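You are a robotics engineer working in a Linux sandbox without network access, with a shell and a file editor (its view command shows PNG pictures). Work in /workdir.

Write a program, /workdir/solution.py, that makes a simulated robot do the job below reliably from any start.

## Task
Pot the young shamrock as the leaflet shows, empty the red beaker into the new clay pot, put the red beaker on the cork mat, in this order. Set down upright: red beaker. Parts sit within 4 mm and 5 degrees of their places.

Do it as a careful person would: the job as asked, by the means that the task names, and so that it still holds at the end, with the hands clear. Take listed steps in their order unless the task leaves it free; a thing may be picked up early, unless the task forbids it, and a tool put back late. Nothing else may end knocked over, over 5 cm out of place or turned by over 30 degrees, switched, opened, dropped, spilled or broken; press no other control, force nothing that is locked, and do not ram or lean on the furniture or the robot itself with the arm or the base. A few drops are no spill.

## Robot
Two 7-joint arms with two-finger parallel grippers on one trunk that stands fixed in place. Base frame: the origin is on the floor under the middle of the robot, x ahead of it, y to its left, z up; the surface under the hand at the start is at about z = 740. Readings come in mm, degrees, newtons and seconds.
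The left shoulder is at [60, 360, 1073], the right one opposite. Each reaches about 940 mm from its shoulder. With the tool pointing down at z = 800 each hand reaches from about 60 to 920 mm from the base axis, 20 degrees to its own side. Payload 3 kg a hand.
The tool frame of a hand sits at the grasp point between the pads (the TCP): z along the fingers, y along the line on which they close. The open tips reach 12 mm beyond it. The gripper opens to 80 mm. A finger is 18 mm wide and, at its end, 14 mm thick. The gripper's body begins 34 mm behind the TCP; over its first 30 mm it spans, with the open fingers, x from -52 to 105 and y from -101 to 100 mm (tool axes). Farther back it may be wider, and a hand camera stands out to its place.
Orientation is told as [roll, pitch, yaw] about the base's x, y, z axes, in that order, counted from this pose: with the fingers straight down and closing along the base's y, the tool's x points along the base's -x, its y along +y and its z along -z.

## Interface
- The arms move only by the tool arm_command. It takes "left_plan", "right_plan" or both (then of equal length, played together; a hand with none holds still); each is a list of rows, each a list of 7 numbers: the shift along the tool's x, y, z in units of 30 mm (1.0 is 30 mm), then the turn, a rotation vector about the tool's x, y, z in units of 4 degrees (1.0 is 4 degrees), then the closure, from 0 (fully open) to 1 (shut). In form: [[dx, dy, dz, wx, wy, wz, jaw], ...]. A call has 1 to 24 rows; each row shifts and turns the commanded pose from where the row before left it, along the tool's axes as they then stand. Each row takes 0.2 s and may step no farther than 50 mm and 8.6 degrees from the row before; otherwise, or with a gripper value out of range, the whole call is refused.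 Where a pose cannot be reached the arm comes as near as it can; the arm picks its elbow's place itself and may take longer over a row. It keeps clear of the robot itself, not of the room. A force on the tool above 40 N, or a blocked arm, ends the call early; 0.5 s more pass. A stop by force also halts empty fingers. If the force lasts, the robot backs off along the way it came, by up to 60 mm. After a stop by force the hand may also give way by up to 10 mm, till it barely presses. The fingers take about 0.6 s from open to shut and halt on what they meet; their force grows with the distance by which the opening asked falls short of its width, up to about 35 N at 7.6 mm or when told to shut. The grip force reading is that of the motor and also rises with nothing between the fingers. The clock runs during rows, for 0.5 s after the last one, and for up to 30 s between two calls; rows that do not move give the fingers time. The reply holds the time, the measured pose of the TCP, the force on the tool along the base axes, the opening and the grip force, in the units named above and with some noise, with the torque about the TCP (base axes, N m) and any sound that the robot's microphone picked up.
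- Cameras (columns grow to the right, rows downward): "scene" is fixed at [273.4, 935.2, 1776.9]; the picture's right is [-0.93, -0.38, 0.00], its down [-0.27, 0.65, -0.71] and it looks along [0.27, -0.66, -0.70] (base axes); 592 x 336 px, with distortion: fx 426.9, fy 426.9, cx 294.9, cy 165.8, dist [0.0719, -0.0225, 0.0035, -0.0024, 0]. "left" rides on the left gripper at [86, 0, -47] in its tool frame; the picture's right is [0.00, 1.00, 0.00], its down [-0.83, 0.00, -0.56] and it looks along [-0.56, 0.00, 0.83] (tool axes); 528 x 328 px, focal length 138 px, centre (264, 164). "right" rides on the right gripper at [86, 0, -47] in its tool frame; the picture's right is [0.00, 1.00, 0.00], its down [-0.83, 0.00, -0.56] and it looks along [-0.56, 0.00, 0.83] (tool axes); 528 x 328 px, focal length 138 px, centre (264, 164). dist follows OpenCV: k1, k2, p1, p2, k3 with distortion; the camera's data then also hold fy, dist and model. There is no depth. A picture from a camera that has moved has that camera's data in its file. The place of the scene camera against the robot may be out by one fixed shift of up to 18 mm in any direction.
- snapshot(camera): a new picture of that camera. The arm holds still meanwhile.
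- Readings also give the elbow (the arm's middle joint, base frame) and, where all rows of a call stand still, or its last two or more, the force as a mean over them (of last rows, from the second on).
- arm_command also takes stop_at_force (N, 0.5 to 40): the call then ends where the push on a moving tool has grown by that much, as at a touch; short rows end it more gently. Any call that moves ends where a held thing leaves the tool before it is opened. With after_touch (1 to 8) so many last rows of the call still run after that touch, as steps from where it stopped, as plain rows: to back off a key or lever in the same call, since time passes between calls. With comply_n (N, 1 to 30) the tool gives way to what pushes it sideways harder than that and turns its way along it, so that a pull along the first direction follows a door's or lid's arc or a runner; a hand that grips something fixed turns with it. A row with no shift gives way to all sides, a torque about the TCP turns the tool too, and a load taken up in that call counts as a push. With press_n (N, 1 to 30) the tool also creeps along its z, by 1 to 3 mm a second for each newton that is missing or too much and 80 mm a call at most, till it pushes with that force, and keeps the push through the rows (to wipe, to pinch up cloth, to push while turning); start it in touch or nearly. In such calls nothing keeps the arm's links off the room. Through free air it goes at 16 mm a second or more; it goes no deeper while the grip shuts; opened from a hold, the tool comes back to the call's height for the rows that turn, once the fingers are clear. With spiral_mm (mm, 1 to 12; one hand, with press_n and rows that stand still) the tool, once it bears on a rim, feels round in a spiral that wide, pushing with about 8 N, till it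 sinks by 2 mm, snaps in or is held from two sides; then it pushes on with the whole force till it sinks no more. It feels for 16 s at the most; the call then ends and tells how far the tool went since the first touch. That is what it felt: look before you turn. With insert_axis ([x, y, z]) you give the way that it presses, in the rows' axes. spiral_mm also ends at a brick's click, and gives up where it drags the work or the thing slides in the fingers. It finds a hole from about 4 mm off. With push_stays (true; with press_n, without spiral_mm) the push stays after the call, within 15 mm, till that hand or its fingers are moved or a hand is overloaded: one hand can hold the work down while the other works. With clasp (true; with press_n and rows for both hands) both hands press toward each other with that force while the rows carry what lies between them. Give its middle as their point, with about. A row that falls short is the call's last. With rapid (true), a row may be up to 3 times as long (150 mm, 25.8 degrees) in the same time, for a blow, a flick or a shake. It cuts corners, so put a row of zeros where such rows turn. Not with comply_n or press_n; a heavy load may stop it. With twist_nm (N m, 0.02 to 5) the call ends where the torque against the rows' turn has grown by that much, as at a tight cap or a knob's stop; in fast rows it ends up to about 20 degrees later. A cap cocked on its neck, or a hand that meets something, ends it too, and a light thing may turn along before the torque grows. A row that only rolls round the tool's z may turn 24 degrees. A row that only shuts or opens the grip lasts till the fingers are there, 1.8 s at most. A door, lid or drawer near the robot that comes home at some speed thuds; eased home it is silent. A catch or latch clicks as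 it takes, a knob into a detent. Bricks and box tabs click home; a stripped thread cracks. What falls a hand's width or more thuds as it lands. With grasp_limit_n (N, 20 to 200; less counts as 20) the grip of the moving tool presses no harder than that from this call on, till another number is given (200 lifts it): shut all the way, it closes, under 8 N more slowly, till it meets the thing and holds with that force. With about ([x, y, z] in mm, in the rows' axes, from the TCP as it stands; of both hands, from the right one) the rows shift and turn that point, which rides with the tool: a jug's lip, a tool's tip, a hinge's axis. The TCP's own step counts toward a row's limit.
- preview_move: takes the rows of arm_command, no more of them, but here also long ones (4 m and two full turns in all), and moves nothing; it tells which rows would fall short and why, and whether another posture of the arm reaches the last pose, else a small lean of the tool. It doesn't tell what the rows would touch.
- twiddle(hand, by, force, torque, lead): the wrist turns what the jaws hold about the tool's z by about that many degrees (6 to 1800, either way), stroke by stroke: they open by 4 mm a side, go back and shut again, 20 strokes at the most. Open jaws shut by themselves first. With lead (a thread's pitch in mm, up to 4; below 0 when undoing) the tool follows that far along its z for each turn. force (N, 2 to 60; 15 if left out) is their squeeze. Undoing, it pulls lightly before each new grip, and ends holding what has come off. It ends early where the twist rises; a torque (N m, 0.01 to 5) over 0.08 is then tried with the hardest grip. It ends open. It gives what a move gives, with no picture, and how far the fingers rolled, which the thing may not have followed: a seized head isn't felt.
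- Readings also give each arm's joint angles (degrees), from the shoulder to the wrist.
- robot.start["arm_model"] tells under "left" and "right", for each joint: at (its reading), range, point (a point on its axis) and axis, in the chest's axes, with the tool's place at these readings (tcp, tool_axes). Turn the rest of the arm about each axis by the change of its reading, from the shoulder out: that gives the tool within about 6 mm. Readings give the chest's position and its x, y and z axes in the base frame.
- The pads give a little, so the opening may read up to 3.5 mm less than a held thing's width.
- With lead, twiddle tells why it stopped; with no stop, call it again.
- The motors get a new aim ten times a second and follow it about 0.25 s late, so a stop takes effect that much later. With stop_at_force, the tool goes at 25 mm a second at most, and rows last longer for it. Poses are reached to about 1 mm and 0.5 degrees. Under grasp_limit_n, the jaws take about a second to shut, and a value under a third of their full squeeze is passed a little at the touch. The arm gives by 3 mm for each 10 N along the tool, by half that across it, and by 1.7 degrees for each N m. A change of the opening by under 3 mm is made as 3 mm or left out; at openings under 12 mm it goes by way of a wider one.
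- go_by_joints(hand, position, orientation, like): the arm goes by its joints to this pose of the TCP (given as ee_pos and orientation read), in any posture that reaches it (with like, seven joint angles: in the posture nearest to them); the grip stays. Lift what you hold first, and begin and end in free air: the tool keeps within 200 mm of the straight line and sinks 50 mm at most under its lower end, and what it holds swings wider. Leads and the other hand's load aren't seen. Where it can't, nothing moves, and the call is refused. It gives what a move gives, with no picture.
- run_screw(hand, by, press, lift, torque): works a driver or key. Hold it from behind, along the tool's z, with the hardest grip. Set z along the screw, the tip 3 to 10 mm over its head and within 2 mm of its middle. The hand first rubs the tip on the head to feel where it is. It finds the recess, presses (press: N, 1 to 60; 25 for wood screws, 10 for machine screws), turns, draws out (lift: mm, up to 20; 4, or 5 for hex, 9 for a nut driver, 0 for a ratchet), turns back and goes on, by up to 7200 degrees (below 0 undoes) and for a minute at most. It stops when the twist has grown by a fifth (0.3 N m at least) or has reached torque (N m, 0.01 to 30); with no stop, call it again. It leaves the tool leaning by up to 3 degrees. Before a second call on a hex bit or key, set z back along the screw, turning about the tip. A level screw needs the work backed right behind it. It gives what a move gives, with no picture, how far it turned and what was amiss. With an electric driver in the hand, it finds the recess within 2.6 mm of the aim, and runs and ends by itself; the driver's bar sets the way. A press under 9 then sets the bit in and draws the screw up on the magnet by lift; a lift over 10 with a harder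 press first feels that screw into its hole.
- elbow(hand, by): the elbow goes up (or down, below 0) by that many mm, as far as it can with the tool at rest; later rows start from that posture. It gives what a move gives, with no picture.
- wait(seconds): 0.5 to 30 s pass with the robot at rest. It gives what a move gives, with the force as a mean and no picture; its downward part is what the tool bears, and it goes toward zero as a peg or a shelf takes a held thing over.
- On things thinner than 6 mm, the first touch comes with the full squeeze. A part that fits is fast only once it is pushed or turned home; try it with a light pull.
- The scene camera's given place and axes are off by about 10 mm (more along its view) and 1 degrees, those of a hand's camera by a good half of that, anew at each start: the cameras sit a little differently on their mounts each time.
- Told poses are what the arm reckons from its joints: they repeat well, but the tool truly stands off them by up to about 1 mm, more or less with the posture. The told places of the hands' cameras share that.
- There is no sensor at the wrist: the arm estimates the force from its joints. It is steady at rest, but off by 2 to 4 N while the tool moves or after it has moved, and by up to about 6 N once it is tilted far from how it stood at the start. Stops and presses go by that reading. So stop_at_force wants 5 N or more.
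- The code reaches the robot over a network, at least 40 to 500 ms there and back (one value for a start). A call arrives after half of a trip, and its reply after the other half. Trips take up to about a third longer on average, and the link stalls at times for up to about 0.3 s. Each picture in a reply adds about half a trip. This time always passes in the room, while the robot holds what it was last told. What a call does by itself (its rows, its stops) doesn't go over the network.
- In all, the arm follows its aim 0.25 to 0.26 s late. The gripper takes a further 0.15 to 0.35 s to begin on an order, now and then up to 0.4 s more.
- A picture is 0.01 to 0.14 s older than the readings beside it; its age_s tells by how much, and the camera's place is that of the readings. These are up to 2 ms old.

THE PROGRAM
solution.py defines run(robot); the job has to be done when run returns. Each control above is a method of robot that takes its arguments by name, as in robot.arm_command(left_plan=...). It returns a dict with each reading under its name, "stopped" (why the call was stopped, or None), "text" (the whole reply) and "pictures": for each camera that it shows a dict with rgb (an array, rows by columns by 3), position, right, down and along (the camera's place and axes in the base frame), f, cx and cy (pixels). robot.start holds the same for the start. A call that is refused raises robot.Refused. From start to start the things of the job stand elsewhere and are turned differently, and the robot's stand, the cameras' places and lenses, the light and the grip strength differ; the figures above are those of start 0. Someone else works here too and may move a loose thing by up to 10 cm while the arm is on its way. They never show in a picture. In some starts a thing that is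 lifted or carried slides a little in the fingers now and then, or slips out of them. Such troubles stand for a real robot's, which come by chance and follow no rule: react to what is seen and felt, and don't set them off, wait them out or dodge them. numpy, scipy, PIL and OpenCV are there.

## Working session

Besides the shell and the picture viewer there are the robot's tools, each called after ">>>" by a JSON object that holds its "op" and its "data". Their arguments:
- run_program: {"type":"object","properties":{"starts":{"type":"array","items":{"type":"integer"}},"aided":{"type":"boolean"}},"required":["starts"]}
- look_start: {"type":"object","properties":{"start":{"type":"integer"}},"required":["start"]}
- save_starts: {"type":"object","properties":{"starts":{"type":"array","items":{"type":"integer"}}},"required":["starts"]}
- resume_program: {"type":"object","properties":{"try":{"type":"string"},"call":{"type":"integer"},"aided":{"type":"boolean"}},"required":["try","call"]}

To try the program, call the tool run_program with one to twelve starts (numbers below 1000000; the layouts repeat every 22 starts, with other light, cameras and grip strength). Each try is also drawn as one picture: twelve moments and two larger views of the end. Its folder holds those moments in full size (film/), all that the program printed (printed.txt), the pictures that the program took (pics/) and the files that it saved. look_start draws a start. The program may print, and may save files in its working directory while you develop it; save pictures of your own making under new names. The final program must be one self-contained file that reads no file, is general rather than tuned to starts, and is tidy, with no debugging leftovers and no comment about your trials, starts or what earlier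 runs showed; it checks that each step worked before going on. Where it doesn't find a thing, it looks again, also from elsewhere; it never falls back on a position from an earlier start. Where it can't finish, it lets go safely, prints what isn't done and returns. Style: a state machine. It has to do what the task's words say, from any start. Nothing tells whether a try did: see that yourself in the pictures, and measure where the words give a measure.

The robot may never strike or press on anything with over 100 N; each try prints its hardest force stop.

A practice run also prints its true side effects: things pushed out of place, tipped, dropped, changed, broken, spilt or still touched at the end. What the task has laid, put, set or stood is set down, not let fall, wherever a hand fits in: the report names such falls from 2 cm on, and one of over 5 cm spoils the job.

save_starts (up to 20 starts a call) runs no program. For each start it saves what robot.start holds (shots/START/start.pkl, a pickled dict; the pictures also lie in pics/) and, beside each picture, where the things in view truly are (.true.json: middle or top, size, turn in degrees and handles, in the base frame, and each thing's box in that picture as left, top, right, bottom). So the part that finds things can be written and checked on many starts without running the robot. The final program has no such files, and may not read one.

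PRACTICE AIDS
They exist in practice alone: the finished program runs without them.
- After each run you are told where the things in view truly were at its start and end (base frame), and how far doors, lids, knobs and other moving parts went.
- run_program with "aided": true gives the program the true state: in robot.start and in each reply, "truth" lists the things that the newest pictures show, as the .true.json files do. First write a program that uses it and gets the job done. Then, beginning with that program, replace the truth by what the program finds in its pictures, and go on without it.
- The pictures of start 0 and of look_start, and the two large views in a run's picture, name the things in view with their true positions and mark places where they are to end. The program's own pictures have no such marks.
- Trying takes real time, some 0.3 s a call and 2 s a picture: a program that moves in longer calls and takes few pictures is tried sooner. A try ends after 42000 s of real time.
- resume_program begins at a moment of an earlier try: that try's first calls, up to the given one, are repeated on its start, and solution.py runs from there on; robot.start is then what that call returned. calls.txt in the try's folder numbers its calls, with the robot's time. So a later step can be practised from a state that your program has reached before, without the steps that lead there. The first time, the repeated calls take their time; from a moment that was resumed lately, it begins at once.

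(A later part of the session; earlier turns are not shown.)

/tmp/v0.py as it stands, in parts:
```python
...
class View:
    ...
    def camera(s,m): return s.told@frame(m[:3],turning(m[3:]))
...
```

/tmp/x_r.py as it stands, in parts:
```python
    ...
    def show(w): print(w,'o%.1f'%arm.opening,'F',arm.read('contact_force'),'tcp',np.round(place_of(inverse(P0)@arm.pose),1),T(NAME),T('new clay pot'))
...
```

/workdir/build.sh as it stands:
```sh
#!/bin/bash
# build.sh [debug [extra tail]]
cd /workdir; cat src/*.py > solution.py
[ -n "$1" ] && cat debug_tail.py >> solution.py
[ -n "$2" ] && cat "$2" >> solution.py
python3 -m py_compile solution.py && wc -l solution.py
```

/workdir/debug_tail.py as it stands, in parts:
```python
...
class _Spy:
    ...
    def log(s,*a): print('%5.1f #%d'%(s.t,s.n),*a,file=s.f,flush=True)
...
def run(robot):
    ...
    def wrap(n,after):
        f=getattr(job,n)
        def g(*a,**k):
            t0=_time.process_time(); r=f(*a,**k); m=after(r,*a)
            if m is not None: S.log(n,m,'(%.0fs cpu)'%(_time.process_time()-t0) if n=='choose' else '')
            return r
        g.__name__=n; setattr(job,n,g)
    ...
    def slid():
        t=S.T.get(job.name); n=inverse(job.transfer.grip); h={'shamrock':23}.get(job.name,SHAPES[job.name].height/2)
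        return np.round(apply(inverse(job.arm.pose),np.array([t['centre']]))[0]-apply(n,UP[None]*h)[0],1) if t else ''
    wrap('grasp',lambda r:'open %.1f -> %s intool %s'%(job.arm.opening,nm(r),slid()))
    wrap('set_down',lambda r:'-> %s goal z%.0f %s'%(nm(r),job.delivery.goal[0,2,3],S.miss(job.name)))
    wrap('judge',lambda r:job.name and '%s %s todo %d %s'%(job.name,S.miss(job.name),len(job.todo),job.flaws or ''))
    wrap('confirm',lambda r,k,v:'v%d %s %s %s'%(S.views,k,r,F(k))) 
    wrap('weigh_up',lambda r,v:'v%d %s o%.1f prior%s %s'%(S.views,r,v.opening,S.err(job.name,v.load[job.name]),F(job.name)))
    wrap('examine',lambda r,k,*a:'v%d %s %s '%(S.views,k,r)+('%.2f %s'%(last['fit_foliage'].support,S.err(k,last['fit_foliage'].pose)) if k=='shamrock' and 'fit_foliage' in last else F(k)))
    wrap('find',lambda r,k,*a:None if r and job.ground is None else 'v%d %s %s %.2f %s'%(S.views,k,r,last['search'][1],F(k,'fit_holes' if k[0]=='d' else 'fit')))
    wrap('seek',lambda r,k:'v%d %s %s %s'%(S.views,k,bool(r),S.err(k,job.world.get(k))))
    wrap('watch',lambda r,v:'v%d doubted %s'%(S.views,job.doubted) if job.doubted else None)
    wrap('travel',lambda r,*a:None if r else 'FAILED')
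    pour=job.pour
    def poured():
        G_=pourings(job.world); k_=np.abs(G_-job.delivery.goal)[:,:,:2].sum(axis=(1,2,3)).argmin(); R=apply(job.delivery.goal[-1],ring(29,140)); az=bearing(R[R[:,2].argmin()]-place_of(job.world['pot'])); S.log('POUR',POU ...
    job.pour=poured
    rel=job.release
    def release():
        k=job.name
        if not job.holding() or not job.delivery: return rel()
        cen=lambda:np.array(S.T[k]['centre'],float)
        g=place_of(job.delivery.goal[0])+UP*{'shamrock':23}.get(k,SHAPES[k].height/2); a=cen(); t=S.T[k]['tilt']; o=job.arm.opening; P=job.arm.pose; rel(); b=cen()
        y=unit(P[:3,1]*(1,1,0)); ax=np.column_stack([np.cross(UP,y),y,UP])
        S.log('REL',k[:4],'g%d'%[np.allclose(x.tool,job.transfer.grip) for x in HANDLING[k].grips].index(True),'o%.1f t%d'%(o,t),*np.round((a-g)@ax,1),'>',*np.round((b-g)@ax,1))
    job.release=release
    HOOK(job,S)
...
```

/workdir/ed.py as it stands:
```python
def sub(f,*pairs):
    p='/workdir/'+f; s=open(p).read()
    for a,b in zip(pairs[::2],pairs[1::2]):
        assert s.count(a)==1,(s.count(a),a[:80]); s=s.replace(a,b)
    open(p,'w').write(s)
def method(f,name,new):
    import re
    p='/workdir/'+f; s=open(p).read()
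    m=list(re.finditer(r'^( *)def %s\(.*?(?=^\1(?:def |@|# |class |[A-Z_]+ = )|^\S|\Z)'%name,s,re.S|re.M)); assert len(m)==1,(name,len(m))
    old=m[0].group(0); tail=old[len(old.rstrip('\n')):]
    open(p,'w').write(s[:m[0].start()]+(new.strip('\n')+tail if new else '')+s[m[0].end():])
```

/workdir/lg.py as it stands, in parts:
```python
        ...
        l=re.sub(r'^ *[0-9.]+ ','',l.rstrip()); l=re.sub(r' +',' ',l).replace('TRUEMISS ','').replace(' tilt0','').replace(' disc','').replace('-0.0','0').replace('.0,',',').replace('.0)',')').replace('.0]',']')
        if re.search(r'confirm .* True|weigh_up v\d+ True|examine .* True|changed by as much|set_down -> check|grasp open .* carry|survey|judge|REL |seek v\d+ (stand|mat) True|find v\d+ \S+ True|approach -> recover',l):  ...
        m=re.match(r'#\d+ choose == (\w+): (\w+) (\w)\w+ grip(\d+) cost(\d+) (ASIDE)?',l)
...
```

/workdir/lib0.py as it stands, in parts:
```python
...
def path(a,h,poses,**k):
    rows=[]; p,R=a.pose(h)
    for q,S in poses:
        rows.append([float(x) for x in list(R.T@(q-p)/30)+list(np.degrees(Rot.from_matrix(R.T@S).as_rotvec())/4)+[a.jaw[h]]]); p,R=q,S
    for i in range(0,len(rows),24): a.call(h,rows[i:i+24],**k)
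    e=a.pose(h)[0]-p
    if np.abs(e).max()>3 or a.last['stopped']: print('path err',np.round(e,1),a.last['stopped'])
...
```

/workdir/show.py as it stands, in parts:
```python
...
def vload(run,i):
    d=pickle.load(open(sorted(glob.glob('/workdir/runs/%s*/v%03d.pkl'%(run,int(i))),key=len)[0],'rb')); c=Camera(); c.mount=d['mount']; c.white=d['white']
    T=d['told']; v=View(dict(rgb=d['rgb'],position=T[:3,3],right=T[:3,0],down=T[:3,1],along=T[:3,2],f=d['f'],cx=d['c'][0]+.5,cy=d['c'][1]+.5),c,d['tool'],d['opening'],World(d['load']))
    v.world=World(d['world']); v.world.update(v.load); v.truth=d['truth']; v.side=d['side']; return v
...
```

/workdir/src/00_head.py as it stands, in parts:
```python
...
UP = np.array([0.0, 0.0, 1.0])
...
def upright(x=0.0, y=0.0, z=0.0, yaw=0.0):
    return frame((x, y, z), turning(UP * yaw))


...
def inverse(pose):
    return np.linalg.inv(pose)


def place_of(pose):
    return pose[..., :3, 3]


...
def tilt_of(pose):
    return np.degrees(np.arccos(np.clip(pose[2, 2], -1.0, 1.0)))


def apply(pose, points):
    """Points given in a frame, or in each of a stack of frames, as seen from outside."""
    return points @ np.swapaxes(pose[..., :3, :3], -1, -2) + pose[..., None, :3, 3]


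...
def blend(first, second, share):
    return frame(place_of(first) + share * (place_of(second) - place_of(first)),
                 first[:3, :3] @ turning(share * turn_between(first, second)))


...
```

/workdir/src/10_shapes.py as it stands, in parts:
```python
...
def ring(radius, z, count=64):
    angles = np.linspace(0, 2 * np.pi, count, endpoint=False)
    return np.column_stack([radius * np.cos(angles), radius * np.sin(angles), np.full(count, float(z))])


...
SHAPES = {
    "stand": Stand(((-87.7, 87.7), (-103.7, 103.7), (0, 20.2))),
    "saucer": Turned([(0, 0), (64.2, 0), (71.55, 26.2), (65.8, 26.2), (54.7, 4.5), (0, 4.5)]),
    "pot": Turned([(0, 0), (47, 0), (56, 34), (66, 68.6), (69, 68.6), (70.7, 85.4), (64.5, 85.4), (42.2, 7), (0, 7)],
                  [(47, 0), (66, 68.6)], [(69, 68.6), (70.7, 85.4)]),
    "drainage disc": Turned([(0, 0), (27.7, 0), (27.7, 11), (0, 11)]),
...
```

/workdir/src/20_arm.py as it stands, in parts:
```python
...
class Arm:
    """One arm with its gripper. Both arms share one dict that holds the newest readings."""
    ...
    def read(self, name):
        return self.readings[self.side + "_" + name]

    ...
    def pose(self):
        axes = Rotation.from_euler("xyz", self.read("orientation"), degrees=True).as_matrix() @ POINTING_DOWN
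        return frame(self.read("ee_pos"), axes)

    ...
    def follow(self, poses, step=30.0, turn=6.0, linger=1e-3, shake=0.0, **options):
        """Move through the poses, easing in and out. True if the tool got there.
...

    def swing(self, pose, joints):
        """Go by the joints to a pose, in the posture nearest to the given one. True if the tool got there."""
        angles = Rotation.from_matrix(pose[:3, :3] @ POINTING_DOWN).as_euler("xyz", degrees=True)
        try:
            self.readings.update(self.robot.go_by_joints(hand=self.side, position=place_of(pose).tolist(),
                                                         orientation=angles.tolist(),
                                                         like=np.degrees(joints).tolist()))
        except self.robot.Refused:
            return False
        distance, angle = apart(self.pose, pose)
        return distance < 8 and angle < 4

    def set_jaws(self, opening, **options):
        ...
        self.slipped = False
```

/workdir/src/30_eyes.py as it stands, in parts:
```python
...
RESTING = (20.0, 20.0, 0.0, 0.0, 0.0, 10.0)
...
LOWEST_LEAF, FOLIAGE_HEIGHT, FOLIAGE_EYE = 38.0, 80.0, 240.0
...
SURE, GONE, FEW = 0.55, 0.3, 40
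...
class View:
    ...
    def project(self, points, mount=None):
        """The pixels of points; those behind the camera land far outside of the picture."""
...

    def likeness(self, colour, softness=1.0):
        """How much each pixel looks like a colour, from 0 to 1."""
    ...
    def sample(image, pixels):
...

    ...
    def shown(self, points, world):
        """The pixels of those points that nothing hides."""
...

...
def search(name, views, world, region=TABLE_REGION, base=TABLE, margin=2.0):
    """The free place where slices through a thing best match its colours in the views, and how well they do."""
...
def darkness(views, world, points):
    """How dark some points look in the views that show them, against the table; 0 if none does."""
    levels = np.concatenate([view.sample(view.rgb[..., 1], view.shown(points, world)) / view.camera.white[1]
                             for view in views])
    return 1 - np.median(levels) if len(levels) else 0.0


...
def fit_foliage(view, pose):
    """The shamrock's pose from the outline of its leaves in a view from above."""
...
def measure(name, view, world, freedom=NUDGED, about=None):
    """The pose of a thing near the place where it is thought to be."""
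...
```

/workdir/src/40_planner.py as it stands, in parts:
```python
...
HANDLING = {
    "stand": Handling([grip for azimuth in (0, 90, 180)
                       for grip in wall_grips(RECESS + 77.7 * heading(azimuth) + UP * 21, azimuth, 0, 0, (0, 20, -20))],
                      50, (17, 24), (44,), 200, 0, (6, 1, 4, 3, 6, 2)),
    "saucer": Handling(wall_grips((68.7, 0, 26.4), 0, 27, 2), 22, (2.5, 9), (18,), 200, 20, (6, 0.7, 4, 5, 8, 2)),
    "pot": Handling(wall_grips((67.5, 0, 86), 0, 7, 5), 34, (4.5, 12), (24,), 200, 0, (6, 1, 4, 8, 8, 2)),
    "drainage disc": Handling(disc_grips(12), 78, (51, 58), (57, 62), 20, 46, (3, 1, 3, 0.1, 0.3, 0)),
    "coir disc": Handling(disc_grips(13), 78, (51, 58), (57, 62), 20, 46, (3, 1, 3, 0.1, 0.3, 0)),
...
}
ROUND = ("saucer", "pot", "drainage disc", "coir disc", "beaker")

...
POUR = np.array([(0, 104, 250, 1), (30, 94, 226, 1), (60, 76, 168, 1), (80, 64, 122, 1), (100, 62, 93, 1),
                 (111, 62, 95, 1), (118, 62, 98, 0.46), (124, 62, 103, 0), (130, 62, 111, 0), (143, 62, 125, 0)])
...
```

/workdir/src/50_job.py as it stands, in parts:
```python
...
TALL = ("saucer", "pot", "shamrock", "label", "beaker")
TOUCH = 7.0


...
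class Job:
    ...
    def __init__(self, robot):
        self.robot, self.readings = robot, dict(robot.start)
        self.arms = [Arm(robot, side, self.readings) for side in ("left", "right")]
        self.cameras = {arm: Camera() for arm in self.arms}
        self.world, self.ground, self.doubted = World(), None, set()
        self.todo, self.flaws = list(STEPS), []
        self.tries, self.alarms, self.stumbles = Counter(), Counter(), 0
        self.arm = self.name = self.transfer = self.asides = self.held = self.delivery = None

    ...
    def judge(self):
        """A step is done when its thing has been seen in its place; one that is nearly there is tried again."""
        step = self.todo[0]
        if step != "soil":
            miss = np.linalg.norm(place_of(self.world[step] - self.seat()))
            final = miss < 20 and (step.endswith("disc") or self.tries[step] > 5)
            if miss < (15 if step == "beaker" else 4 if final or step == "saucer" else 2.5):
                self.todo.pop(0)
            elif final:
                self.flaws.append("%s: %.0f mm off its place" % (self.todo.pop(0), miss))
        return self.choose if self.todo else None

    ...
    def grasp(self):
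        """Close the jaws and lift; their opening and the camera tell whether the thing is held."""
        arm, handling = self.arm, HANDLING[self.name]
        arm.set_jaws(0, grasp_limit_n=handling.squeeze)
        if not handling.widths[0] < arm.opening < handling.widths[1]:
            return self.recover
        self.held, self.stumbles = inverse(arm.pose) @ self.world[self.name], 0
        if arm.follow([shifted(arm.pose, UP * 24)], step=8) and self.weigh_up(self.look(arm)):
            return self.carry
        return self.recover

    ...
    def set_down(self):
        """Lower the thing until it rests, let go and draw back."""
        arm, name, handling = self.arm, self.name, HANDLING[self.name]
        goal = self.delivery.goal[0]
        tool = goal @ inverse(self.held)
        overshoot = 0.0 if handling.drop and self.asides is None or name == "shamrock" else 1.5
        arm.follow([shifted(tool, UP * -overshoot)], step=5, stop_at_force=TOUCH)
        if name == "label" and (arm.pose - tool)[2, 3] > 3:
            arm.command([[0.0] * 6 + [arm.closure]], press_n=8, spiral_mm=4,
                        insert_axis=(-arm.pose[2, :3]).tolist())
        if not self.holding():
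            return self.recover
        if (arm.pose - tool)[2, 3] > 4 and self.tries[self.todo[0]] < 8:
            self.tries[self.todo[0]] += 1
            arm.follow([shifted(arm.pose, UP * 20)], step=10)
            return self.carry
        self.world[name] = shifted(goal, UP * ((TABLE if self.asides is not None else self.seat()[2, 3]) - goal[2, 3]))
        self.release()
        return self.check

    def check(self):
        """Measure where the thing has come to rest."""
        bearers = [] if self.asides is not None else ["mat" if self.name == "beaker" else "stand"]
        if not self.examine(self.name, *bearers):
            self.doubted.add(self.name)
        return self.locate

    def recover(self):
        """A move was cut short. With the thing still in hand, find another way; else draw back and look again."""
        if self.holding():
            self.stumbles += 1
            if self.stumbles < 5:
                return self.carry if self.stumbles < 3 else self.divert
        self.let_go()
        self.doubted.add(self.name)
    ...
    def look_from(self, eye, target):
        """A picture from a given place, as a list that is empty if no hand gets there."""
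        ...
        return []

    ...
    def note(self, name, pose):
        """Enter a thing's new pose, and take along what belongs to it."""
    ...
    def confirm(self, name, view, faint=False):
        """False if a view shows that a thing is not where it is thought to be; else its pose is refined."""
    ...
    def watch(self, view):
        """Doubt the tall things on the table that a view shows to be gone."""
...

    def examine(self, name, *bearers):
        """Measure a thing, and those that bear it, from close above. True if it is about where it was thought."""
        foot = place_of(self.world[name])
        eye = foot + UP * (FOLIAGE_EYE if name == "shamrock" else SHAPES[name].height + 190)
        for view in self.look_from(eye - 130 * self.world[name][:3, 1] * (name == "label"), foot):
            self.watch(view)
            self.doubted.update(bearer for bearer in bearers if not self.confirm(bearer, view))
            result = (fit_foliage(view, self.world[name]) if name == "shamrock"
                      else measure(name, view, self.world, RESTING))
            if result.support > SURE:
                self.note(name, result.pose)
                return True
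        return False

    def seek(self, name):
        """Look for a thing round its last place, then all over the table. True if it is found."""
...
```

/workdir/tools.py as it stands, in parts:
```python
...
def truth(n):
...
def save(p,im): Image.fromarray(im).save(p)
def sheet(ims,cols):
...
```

```bash
cd /workdir; ls runs | tail -30
```

```text
058_start8
059_start8
060_start8
061_start8
062_start8
063_start8
064_start8
065_start8
066_start8
067_start8
068_start14
068_start15
068_start16
068_start17
068_start18
068_start19
068_start20
068_start21
069_start21
070_start21
071_start21
072_start21
073_start16
074_start19
075_start15
076_start19
077_start19
078_start19
079_start19
080_start15
```

```bash
cd /workdir && python3 - <<'E'
from ed import *
sub('src/20_arm.py','''    def swing(self, pose, joints):''','''    def settle(self, pose):
        """Every move ends a little off: correct that until the tool is level with a pose, or nearly so."""
        for attempt in range(10):
            tilt, miss = tilt_of(self.pose @ inverse(pose)), np.linalg.norm(place_of(self.pose - pose)[:2])
            if max(tilt / 0.15, miss / 0.6) < 1 + attempt / 6 or not self.follow([blend(self.pose, pose, 0.7)]):
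                return

    def swing(self, pose, joints):''')
sub('src/50_job.py','''        arm, handling = self.arm, HANDLING[self.name]
        arm.set_jaws(0,''','''        arm, handling = self.arm, HANDLING[self.name]
        if self.name in DISCS:
            arm.settle(self.world[self.name] @ self.transfer.grip)
        arm.set_jaws(0,''','''        if name == "label" and (arm.pose - tool)[2, 3] > 3:
''','''        if name in DISCS and self.asides is None and not self.readings["stopped"]:
            # The hand does not reach the pot's floor, and a disc that falls the least bit tilted skids aside.
            arm.settle(tool)
        if name == "label" and (arm.pose - tool)[2, 3] > 3:
''','step.endswith("disc")','step in DISCS')
sub('src/40_planner.py','''ROUND = ("saucer", "pot", "drainage disc", "coir disc", "beaker")''','''DISCS = ("drainage disc", "coir disc")
ROUND = ("saucer", "pot", *DISCS, "beaker")''')
s=open('src/40_planner.py').read().replace('(3, 1, 3, 0.1, 0.3, 0)','(3, 1, 3, 0, 0, 0)'); open('src/40_planner.py','w').write(s)
E
cat show.py; cat /tmp/cr2.py; ls runs/068_start14 | head -20; ls runs/068_start14/v*.pkl | wc -l; grep -h "examine.*beaker" runs/068_*/log.txt runs/052*/log.txt | head -30
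```

```text
# show.py run  v1:name[,name] v2:... -> tmp/a.png
import sys,glob,pickle; sys.path.insert(0,'/workdir')
for m in sorted(glob.glob('/workdir/src/*.py')): exec(open(m).read())
from tools import up,save,sheet
def vload(run,i):
    d=pickle.load(open(sorted(glob.glob('/workdir/runs/%s*/v%03d.pkl'%(run,int(i))),key=len)[0],'rb')); c=Camera(); c.mount=d['mount']; c.white=d['white']
    T=d['told']; v=View(dict(rgb=d['rgb'],position=T[:3,3],right=T[:3,0],down=T[:3,1],along=T[:3,2],f=d['f'],cx=d['c'][0]+.5,cy=d['c'][1]+.5),c,d['tool'],d['opening'],World(d['load']))
    v.world=World(d['world']); v.world.update(v.load); v.truth=d['truth']; v.side=d['side']; return v
def overlay(v,W,names,k=2,crop=None):
    im=up(np.clip((v.rgb/255)**.75*255,0,255).astype(np.uint8),k).copy(); allu=[]
    for n in names:
        X,u,N=v.outline(n,W[n],W if n not in v.load else v.load); s,ok=v.edges(n,u,N,1.5); allu.append(v.project(apply(W[n],SHAPES[n].skin)))
        for p,o,t in zip(u,ok,s): cv2.circle(im,tuple(np.rint((p+.5)*k-.5).astype(int).tolist()),0 if k<3 else 1,(0,255,0) if o and abs(t)<.9 else (255,0,255),-1)
    if crop and allu:
        c=np.clip(np.median(allu[0],axis=0),crop,(528-crop,328-crop)).astype(int); im=im[(c[1]-crop)*k:(c[1]+crop)*k,(c[0]-crop)*k:(c[0]+crop)*k]
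    return np.ascontiguousarray(im[::-1,::-1])
ALIAS={k[:4]:k for k in SHAPES}
if __name__=='__main__':
    ims=[]; k=1; crop=None; cols=3
    for a in sys.argv[1:]:
        if a.startswith('k='): k=int(a[2:])
        elif a.startswith('crop='): crop=int(a[5:])
        elif a.startswith('cols='): cols=int(a[5:])
        elif '_' in a: run=a
        else:
            i,_,n=a.partition(':'); v=vload(run,i); ims.append(overlay(v,v.world,[ALIAS[x] for x in n.split(',') if x],k,crop))
    save('/workdir/tmp/a.png',sheet(ims,min(cols,len(ims))))
# cr2.py name halfwidth run:view ... crops round a thing; negative view counts from the end
exec(open('/workdir/show.py').read().split("if __name__")[0])
ims=[]; w=int(sys.argv[2]); n=ALIAS[sys.argv[1][:4]] if sys.argv[1]!='pot' else 'pot'; S=int(__import__('os').environ.get('S',330))
for a in sys.argv[3:]:
    run,i=a.split(':'); i=int(i)
    if i<0: i=int(sorted(glob.glob('/workdir/runs/%s/v*.pkl'%run))[i][-7:-4])
    v=vload(run+'/../'+glob.glob('/workdir/runs/'+run)[0].split('/')[-1] if 0 else run,i); c=np.clip(v.project(place_of(v.world[n])[None]+UP*80)[0],w,(528-w,328-w)).astype(int)
    ims.append(cv2.resize(np.clip((v.rgb/255)**.65*255,0,255).astype(np.uint8)[c[1]-w:c[1]+w,c[0]-w:c[0]+w][::-1,::-1],(S,S),interpolation=cv2.INTER_CUBIC))
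save('/workdir/tmp/a.png',sheet(ims,min(4,len(ims))))
calls.txt
film
film.png
log.txt
pics
printed.txt
solution.py
v001.pkl
v002.pkl
v003.pkl
v004.pkl
v005.pkl
v006.pkl
v007.pkl
v008.pkl
v009.pkl
v010.pkl
v011.pkl
v012.pkl
v013.pkl
74
324.0 #149 examine v46 beaker True s0.86/90 e(0.3,-0.0,-0.1) 
532.8 #240 examine v71 beaker True s0.86/90 e(1.0,-0.3,-1.1) 
568.8 #265 examine v79 beaker True s0.78/87 e(0.7,-2.1,-1.1) 
558.6 #294 examine v87 beaker True s0.67/89 e(-0.4,-0.6,-1.1) 
296.5 #172 examine v52 beaker True s0.88/93 e(-0.3,0.6,-0.1) 
424.1 #242 examine v72 beaker True s0.81/97 e(0.2,-0.3,-1.1) 
547.3 #278 examine v82 beaker True s0.82/90 e(1.8,0.8,-1.1) 
277.2 #150 examine v46 beaker True s0.90/90 e(-0.1,0.2,-0.1) 
364.2 #203 examine v63 beaker True s0.76/90 e(0.1,-0.2,-0.1) 
516.3 #276 examine v82 beaker True s0.91/93 e(-0.5,0.1,-0.1) 
577.5 #313 examine v93 beaker True s0.84/89 e(0.8,-0.8,-1.1) 
593.0 #313 examine v100 beaker True s0.81/95 e(0.6,-0.6,-0.1) 
748.0 #382 examine v119 beaker True s0.67/95 e(1.5,0.7,-1.1) 
343.4 #196 examine v60 beaker False s0.14/90 e(-11.0,33.4,-0.1) 
447.8 #247 examine v75 beaker True s0.80/89 e(0.3,-0.5,-1.1) 
505.8 #235 examine v71 beaker True s0.76/87 e(0.4,-1.4,-0.1) 
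712.6 #323 examine v101 beaker True s0.74/85 e(-0.4,-0.4,-1.1) 
419.4 #232 examine v72 beaker True s0.96/101 e(0.6,-0.3,-0.1) 
476.4 #271 examine v87 beaker True s0.87/101 e(0.2,-0.1,-0.1) 
543.5 #315 examine v103 beaker True s0.92/101 e(0.2,-0.1,-0.1) 
610.3 #357 examine v118 beaker True s0.94/101 e(-0.2,0.8,-0.1) 
676.9 #399 examine v133 beaker True s0.90/101 e(0.2,0.3,-0.1) 
744.3 #441 examine v148 beaker True s0.89/101 e(1.0,0.5,-0.1) 
812.1 #483 examine v163 beaker True s0.95/101 e(0.7,0.9,-0.1) 
879.0 #525 examine v178 beaker True s0.92/101 e(0.4,0.2,-0.1) 
946.0 #567 examine v193 beaker True s0.86/100 e(0.2,-0.3,-0.1) 
1012.6 #609 examine v208 beaker True s0.93/101 e(-0.0,0.6,-0.1) 
558.2 #265 examine v85 beaker True s0.65/84 e(1.6,-0.3,-1.1) 
528.8 #262 examine v78 beaker True s0.85/88 e(1.6,0.1,-1.1) 
590.4 #376 examine v126 beaker True s0.78/90 e(0.6,-0.1,-1.1) 
```

```bash
cd /workdir && cat > /tmp/b9.py <<'E'
exec(open('/workdir/show.py').read().split("if __name__")[0])
import re,os
ims=[]
for f in sorted(glob.glob('/workdir/runs/0[4-6]*/log.txt')):
    poured=False; d=os.path.dirname(f); k=0
    for l in open(f):
        poured|=' POUR ' in l
        m=re.search(r'examine v(\d+) beaker True',l)
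        if m and os.path.exists(d+'/v%03d.pkl'%int(m[1])):
            k+=1
            if k>2: continue
            v=vload(os.path.basename(d)+'/../'+os.path.basename(d) if 0 else os.path.basename(d),m[1]); P=v.world['beaker']
            t=v.truth.get('beaker'); P=upright(*t['centre'][:2],P[2,3])
            pts=apply(P,np.vstack([ring(r,5,24) for r in (5,11,17)])); px=v.project(pts)
            rgb=np.column_stack([v.sample(v.rgb[...,c],px) for c in range(3)])/v.camera.white
            print(os.path.basename(d),m[1],'EMPTY' if poured else 'full ',np.median(rgb,0).round(3),'like %.2f'%v.sample(v.likeness('beaker'),px).mean(),'black %.2f'%v.sample(v.likeness('black'),px).mean(),'soft %.2f'%v.sample(v.likeness('beaker',3),px).mean())
            c=v.project(place_of(P)[None])[0].astype(int); w=30
            ims.append(cv2.resize(np.clip((v.rgb/255)**.65*255,0,255).astype(np.uint8)[c[1]-w:c[1]+w,c[0]-w:c[0]+w],(150,150),interpolation=cv2.INTER_CUBIC))
save('/workdir/tmp/a.png',sheet(ims,8))
E
python3 /tmp/b9.py
```

```text
041_start4 104 full  [0.059 0.009 0.008] like 0.51 black 1.00 soft 0.52
044_start0 73 full  [0.087 0.02  0.017] like 0.69 black 1.00 soft 0.64
044_start1 79 full  [0.089 0.021 0.018] like 0.57 black 1.00 soft 0.54
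044_start6 93 full  [0.096 0.022 0.017] like 0.79 black 1.00 soft 0.69
044_start7 70 full  [0.077 0.013 0.009] like 0.72 black 1.00 soft 0.68
052_start10 71 full  [0.016 0.006 0.006] like 0.09 black 1.00 soft 0.09
052_start10 101 EMPTY [0.064 0.012 0.009] like 0.57 black 1.00 soft 0.53
052_start11 72 full  [0.022 0.01  0.007] like 0.34 black 1.00 soft 0.29
052_start11 87 full  [0.018 0.006 0.005] like 0.31 black 1.00 soft 0.26
052_start12 85 EMPTY [0.071 0.012 0.008] like 0.73 black 1.00 soft 0.68
052_start13 78 EMPTY [0.086 0.018 0.013] like 0.93 black 1.00 soft 0.83
052_start8 126 EMPTY [0.072 0.016 0.014] like 0.68 black 1.00 soft 0.65
053_start11 24 full  [0.016 0.003 0.002] like 0.44 black 1.00 soft 0.41
068_start14 46 full  [0.018 0.004 0.003] like 0.49 black 1.00 soft 0.42
068_start14 71 EMPTY [0.099 0.016 0.014] like 0.86 black 1.00 soft 0.80
068_start15 79 EMPTY [0.095 0.02  0.017] like 0.75 black 1.00 soft 0.70
068_start16 87 EMPTY [0.068 0.018 0.015] like 0.70 black 1.00 soft 0.64
068_start17 52 full  [0.021 0.011 0.01 ] like 0.13 black 1.00 soft 0.12
068_start17 72 EMPTY [0.074 0.016 0.013] like 0.63 black 1.00 soft 0.60
068_start18 82 EMPTY [0.065 0.012 0.009] like 0.74 black 1.00 soft 0.68
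068_start19 46 full  [0.019 0.01  0.009] like 0.06 black 1.00 soft 0.06
068_start19 63 full  [0.022 0.013 0.012] like 0.09 black 0.98 soft 0.09
068_start20 100 full  [0.02  0.006 0.006] like 0.22 black 1.00 soft 0.19
068_start20 119 EMPTY [0.09  0.013 0.011] like 0.63 black 1.00 soft 0.59
068_start21 75 EMPTY [0.119 0.026 0.021] like 0.86 black 1.00 soft 0.77
```

```bash
cd /workdir && python3 - <<'E'
from ed import *
sub('src/30_eyes.py','''    """How dark some points look in the views that show them, against the table; 0 if none does."""
    levels = np.concatenate([view.sample(view.rgb[..., 1], view.shown(points, world)) / view.camera.white[1]''','''    """How dark some points look in red, against the table, in the views that show them; 0 if none does."""
    levels = np.concatenate([view.sample(view.rgb[..., 0], view.shown(points, world)) / view.camera.white[0]''')
method('src/50_job.py','check','''
    def check(self):
        """Measure where the thing has come to rest. The floor of the beaker shows red if the soil is out."""
        bearers = [] if self.asides is not None else ["mat" if self.name == "beaker" else "stand"]
        views = self.examine(self.name, *bearers)
        if not views:
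            self.doubted.add(self.name)
        elif self.todo == ["beaker"] and darkness(views, self.world, apply(self.world["beaker"], ring(12, 6))) > SOIL:
            if self.pours < 2:
                self.todo.insert(0, "soil")
            else:
                self.flaws.append("soil: some seems to be left in the beaker")
        return self.locate
''')
method('src/50_job.py','examine','''
    def examine(self, name, *bearers):
        """Measure a thing, and those that bear it, from close above; the list of views is empty if it is not there."""
        foot = place_of(self.world[name])
        eye = foot + UP * (FOLIAGE_EYE if name == "shamrock" else SHAPES[name].height + 190)
        for view in self.look_from(eye - 130 * self.world[name][:3, 1] * (name == "label"), foot):
            self.watch(view)
            self.doubted.update(bearer for bearer in bearers if not self.confirm(bearer, view))
            result = (fit_foliage(view, self.world[name]) if name == "shamrock"
                      else measure(name, view, self.world, RESTING))
            if result.support > SURE:
                self.note(name, result.pose)
                return [view]
        return []
''')
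sub('src/50_job.py','''            self.todo.pop(0)
        reached''','''            self.todo.pop(0)
            self.pours += 1
        reached''','self.tries, self.alarms, self.stumbles = Counter(), Counter(), 0','self.tries, self.alarms, self.stumbles, self.pours = Counter(), Counter(), 0, 0',
'TOUCH = 7.0\n','\n# The force that counts as a touch, and the darkness of soil.\nTOUCH, SOIL = 7.0, 0.967\n')
sub('debug_tail.py',"wrap('examine',lambda r,k,*a:'v%d %s %s '%(S.views,k,r)+","wrap('examine',lambda r,k,*a:'v%d %s %s '%(S.views,k,bool(r))+",
"    rel=job.release\n","""    for a_ in job.arms:
        def st(pose,a=a_,f=a_.settle):
            n=S.n; f(pose); S.log('SETTLE',S.n-n,'%.2f %.1f'%(tilt_of(a.pose@inverse(pose)),np.linalg.norm(place_of(a.pose-pose)[:2])))
        a_.settle=st
    rel=job.release
""")
sub('lg.py','judge|REL |','judge|REL |SETTLE|')
E
./build.sh debug
```

```text
1667 solution.py
```

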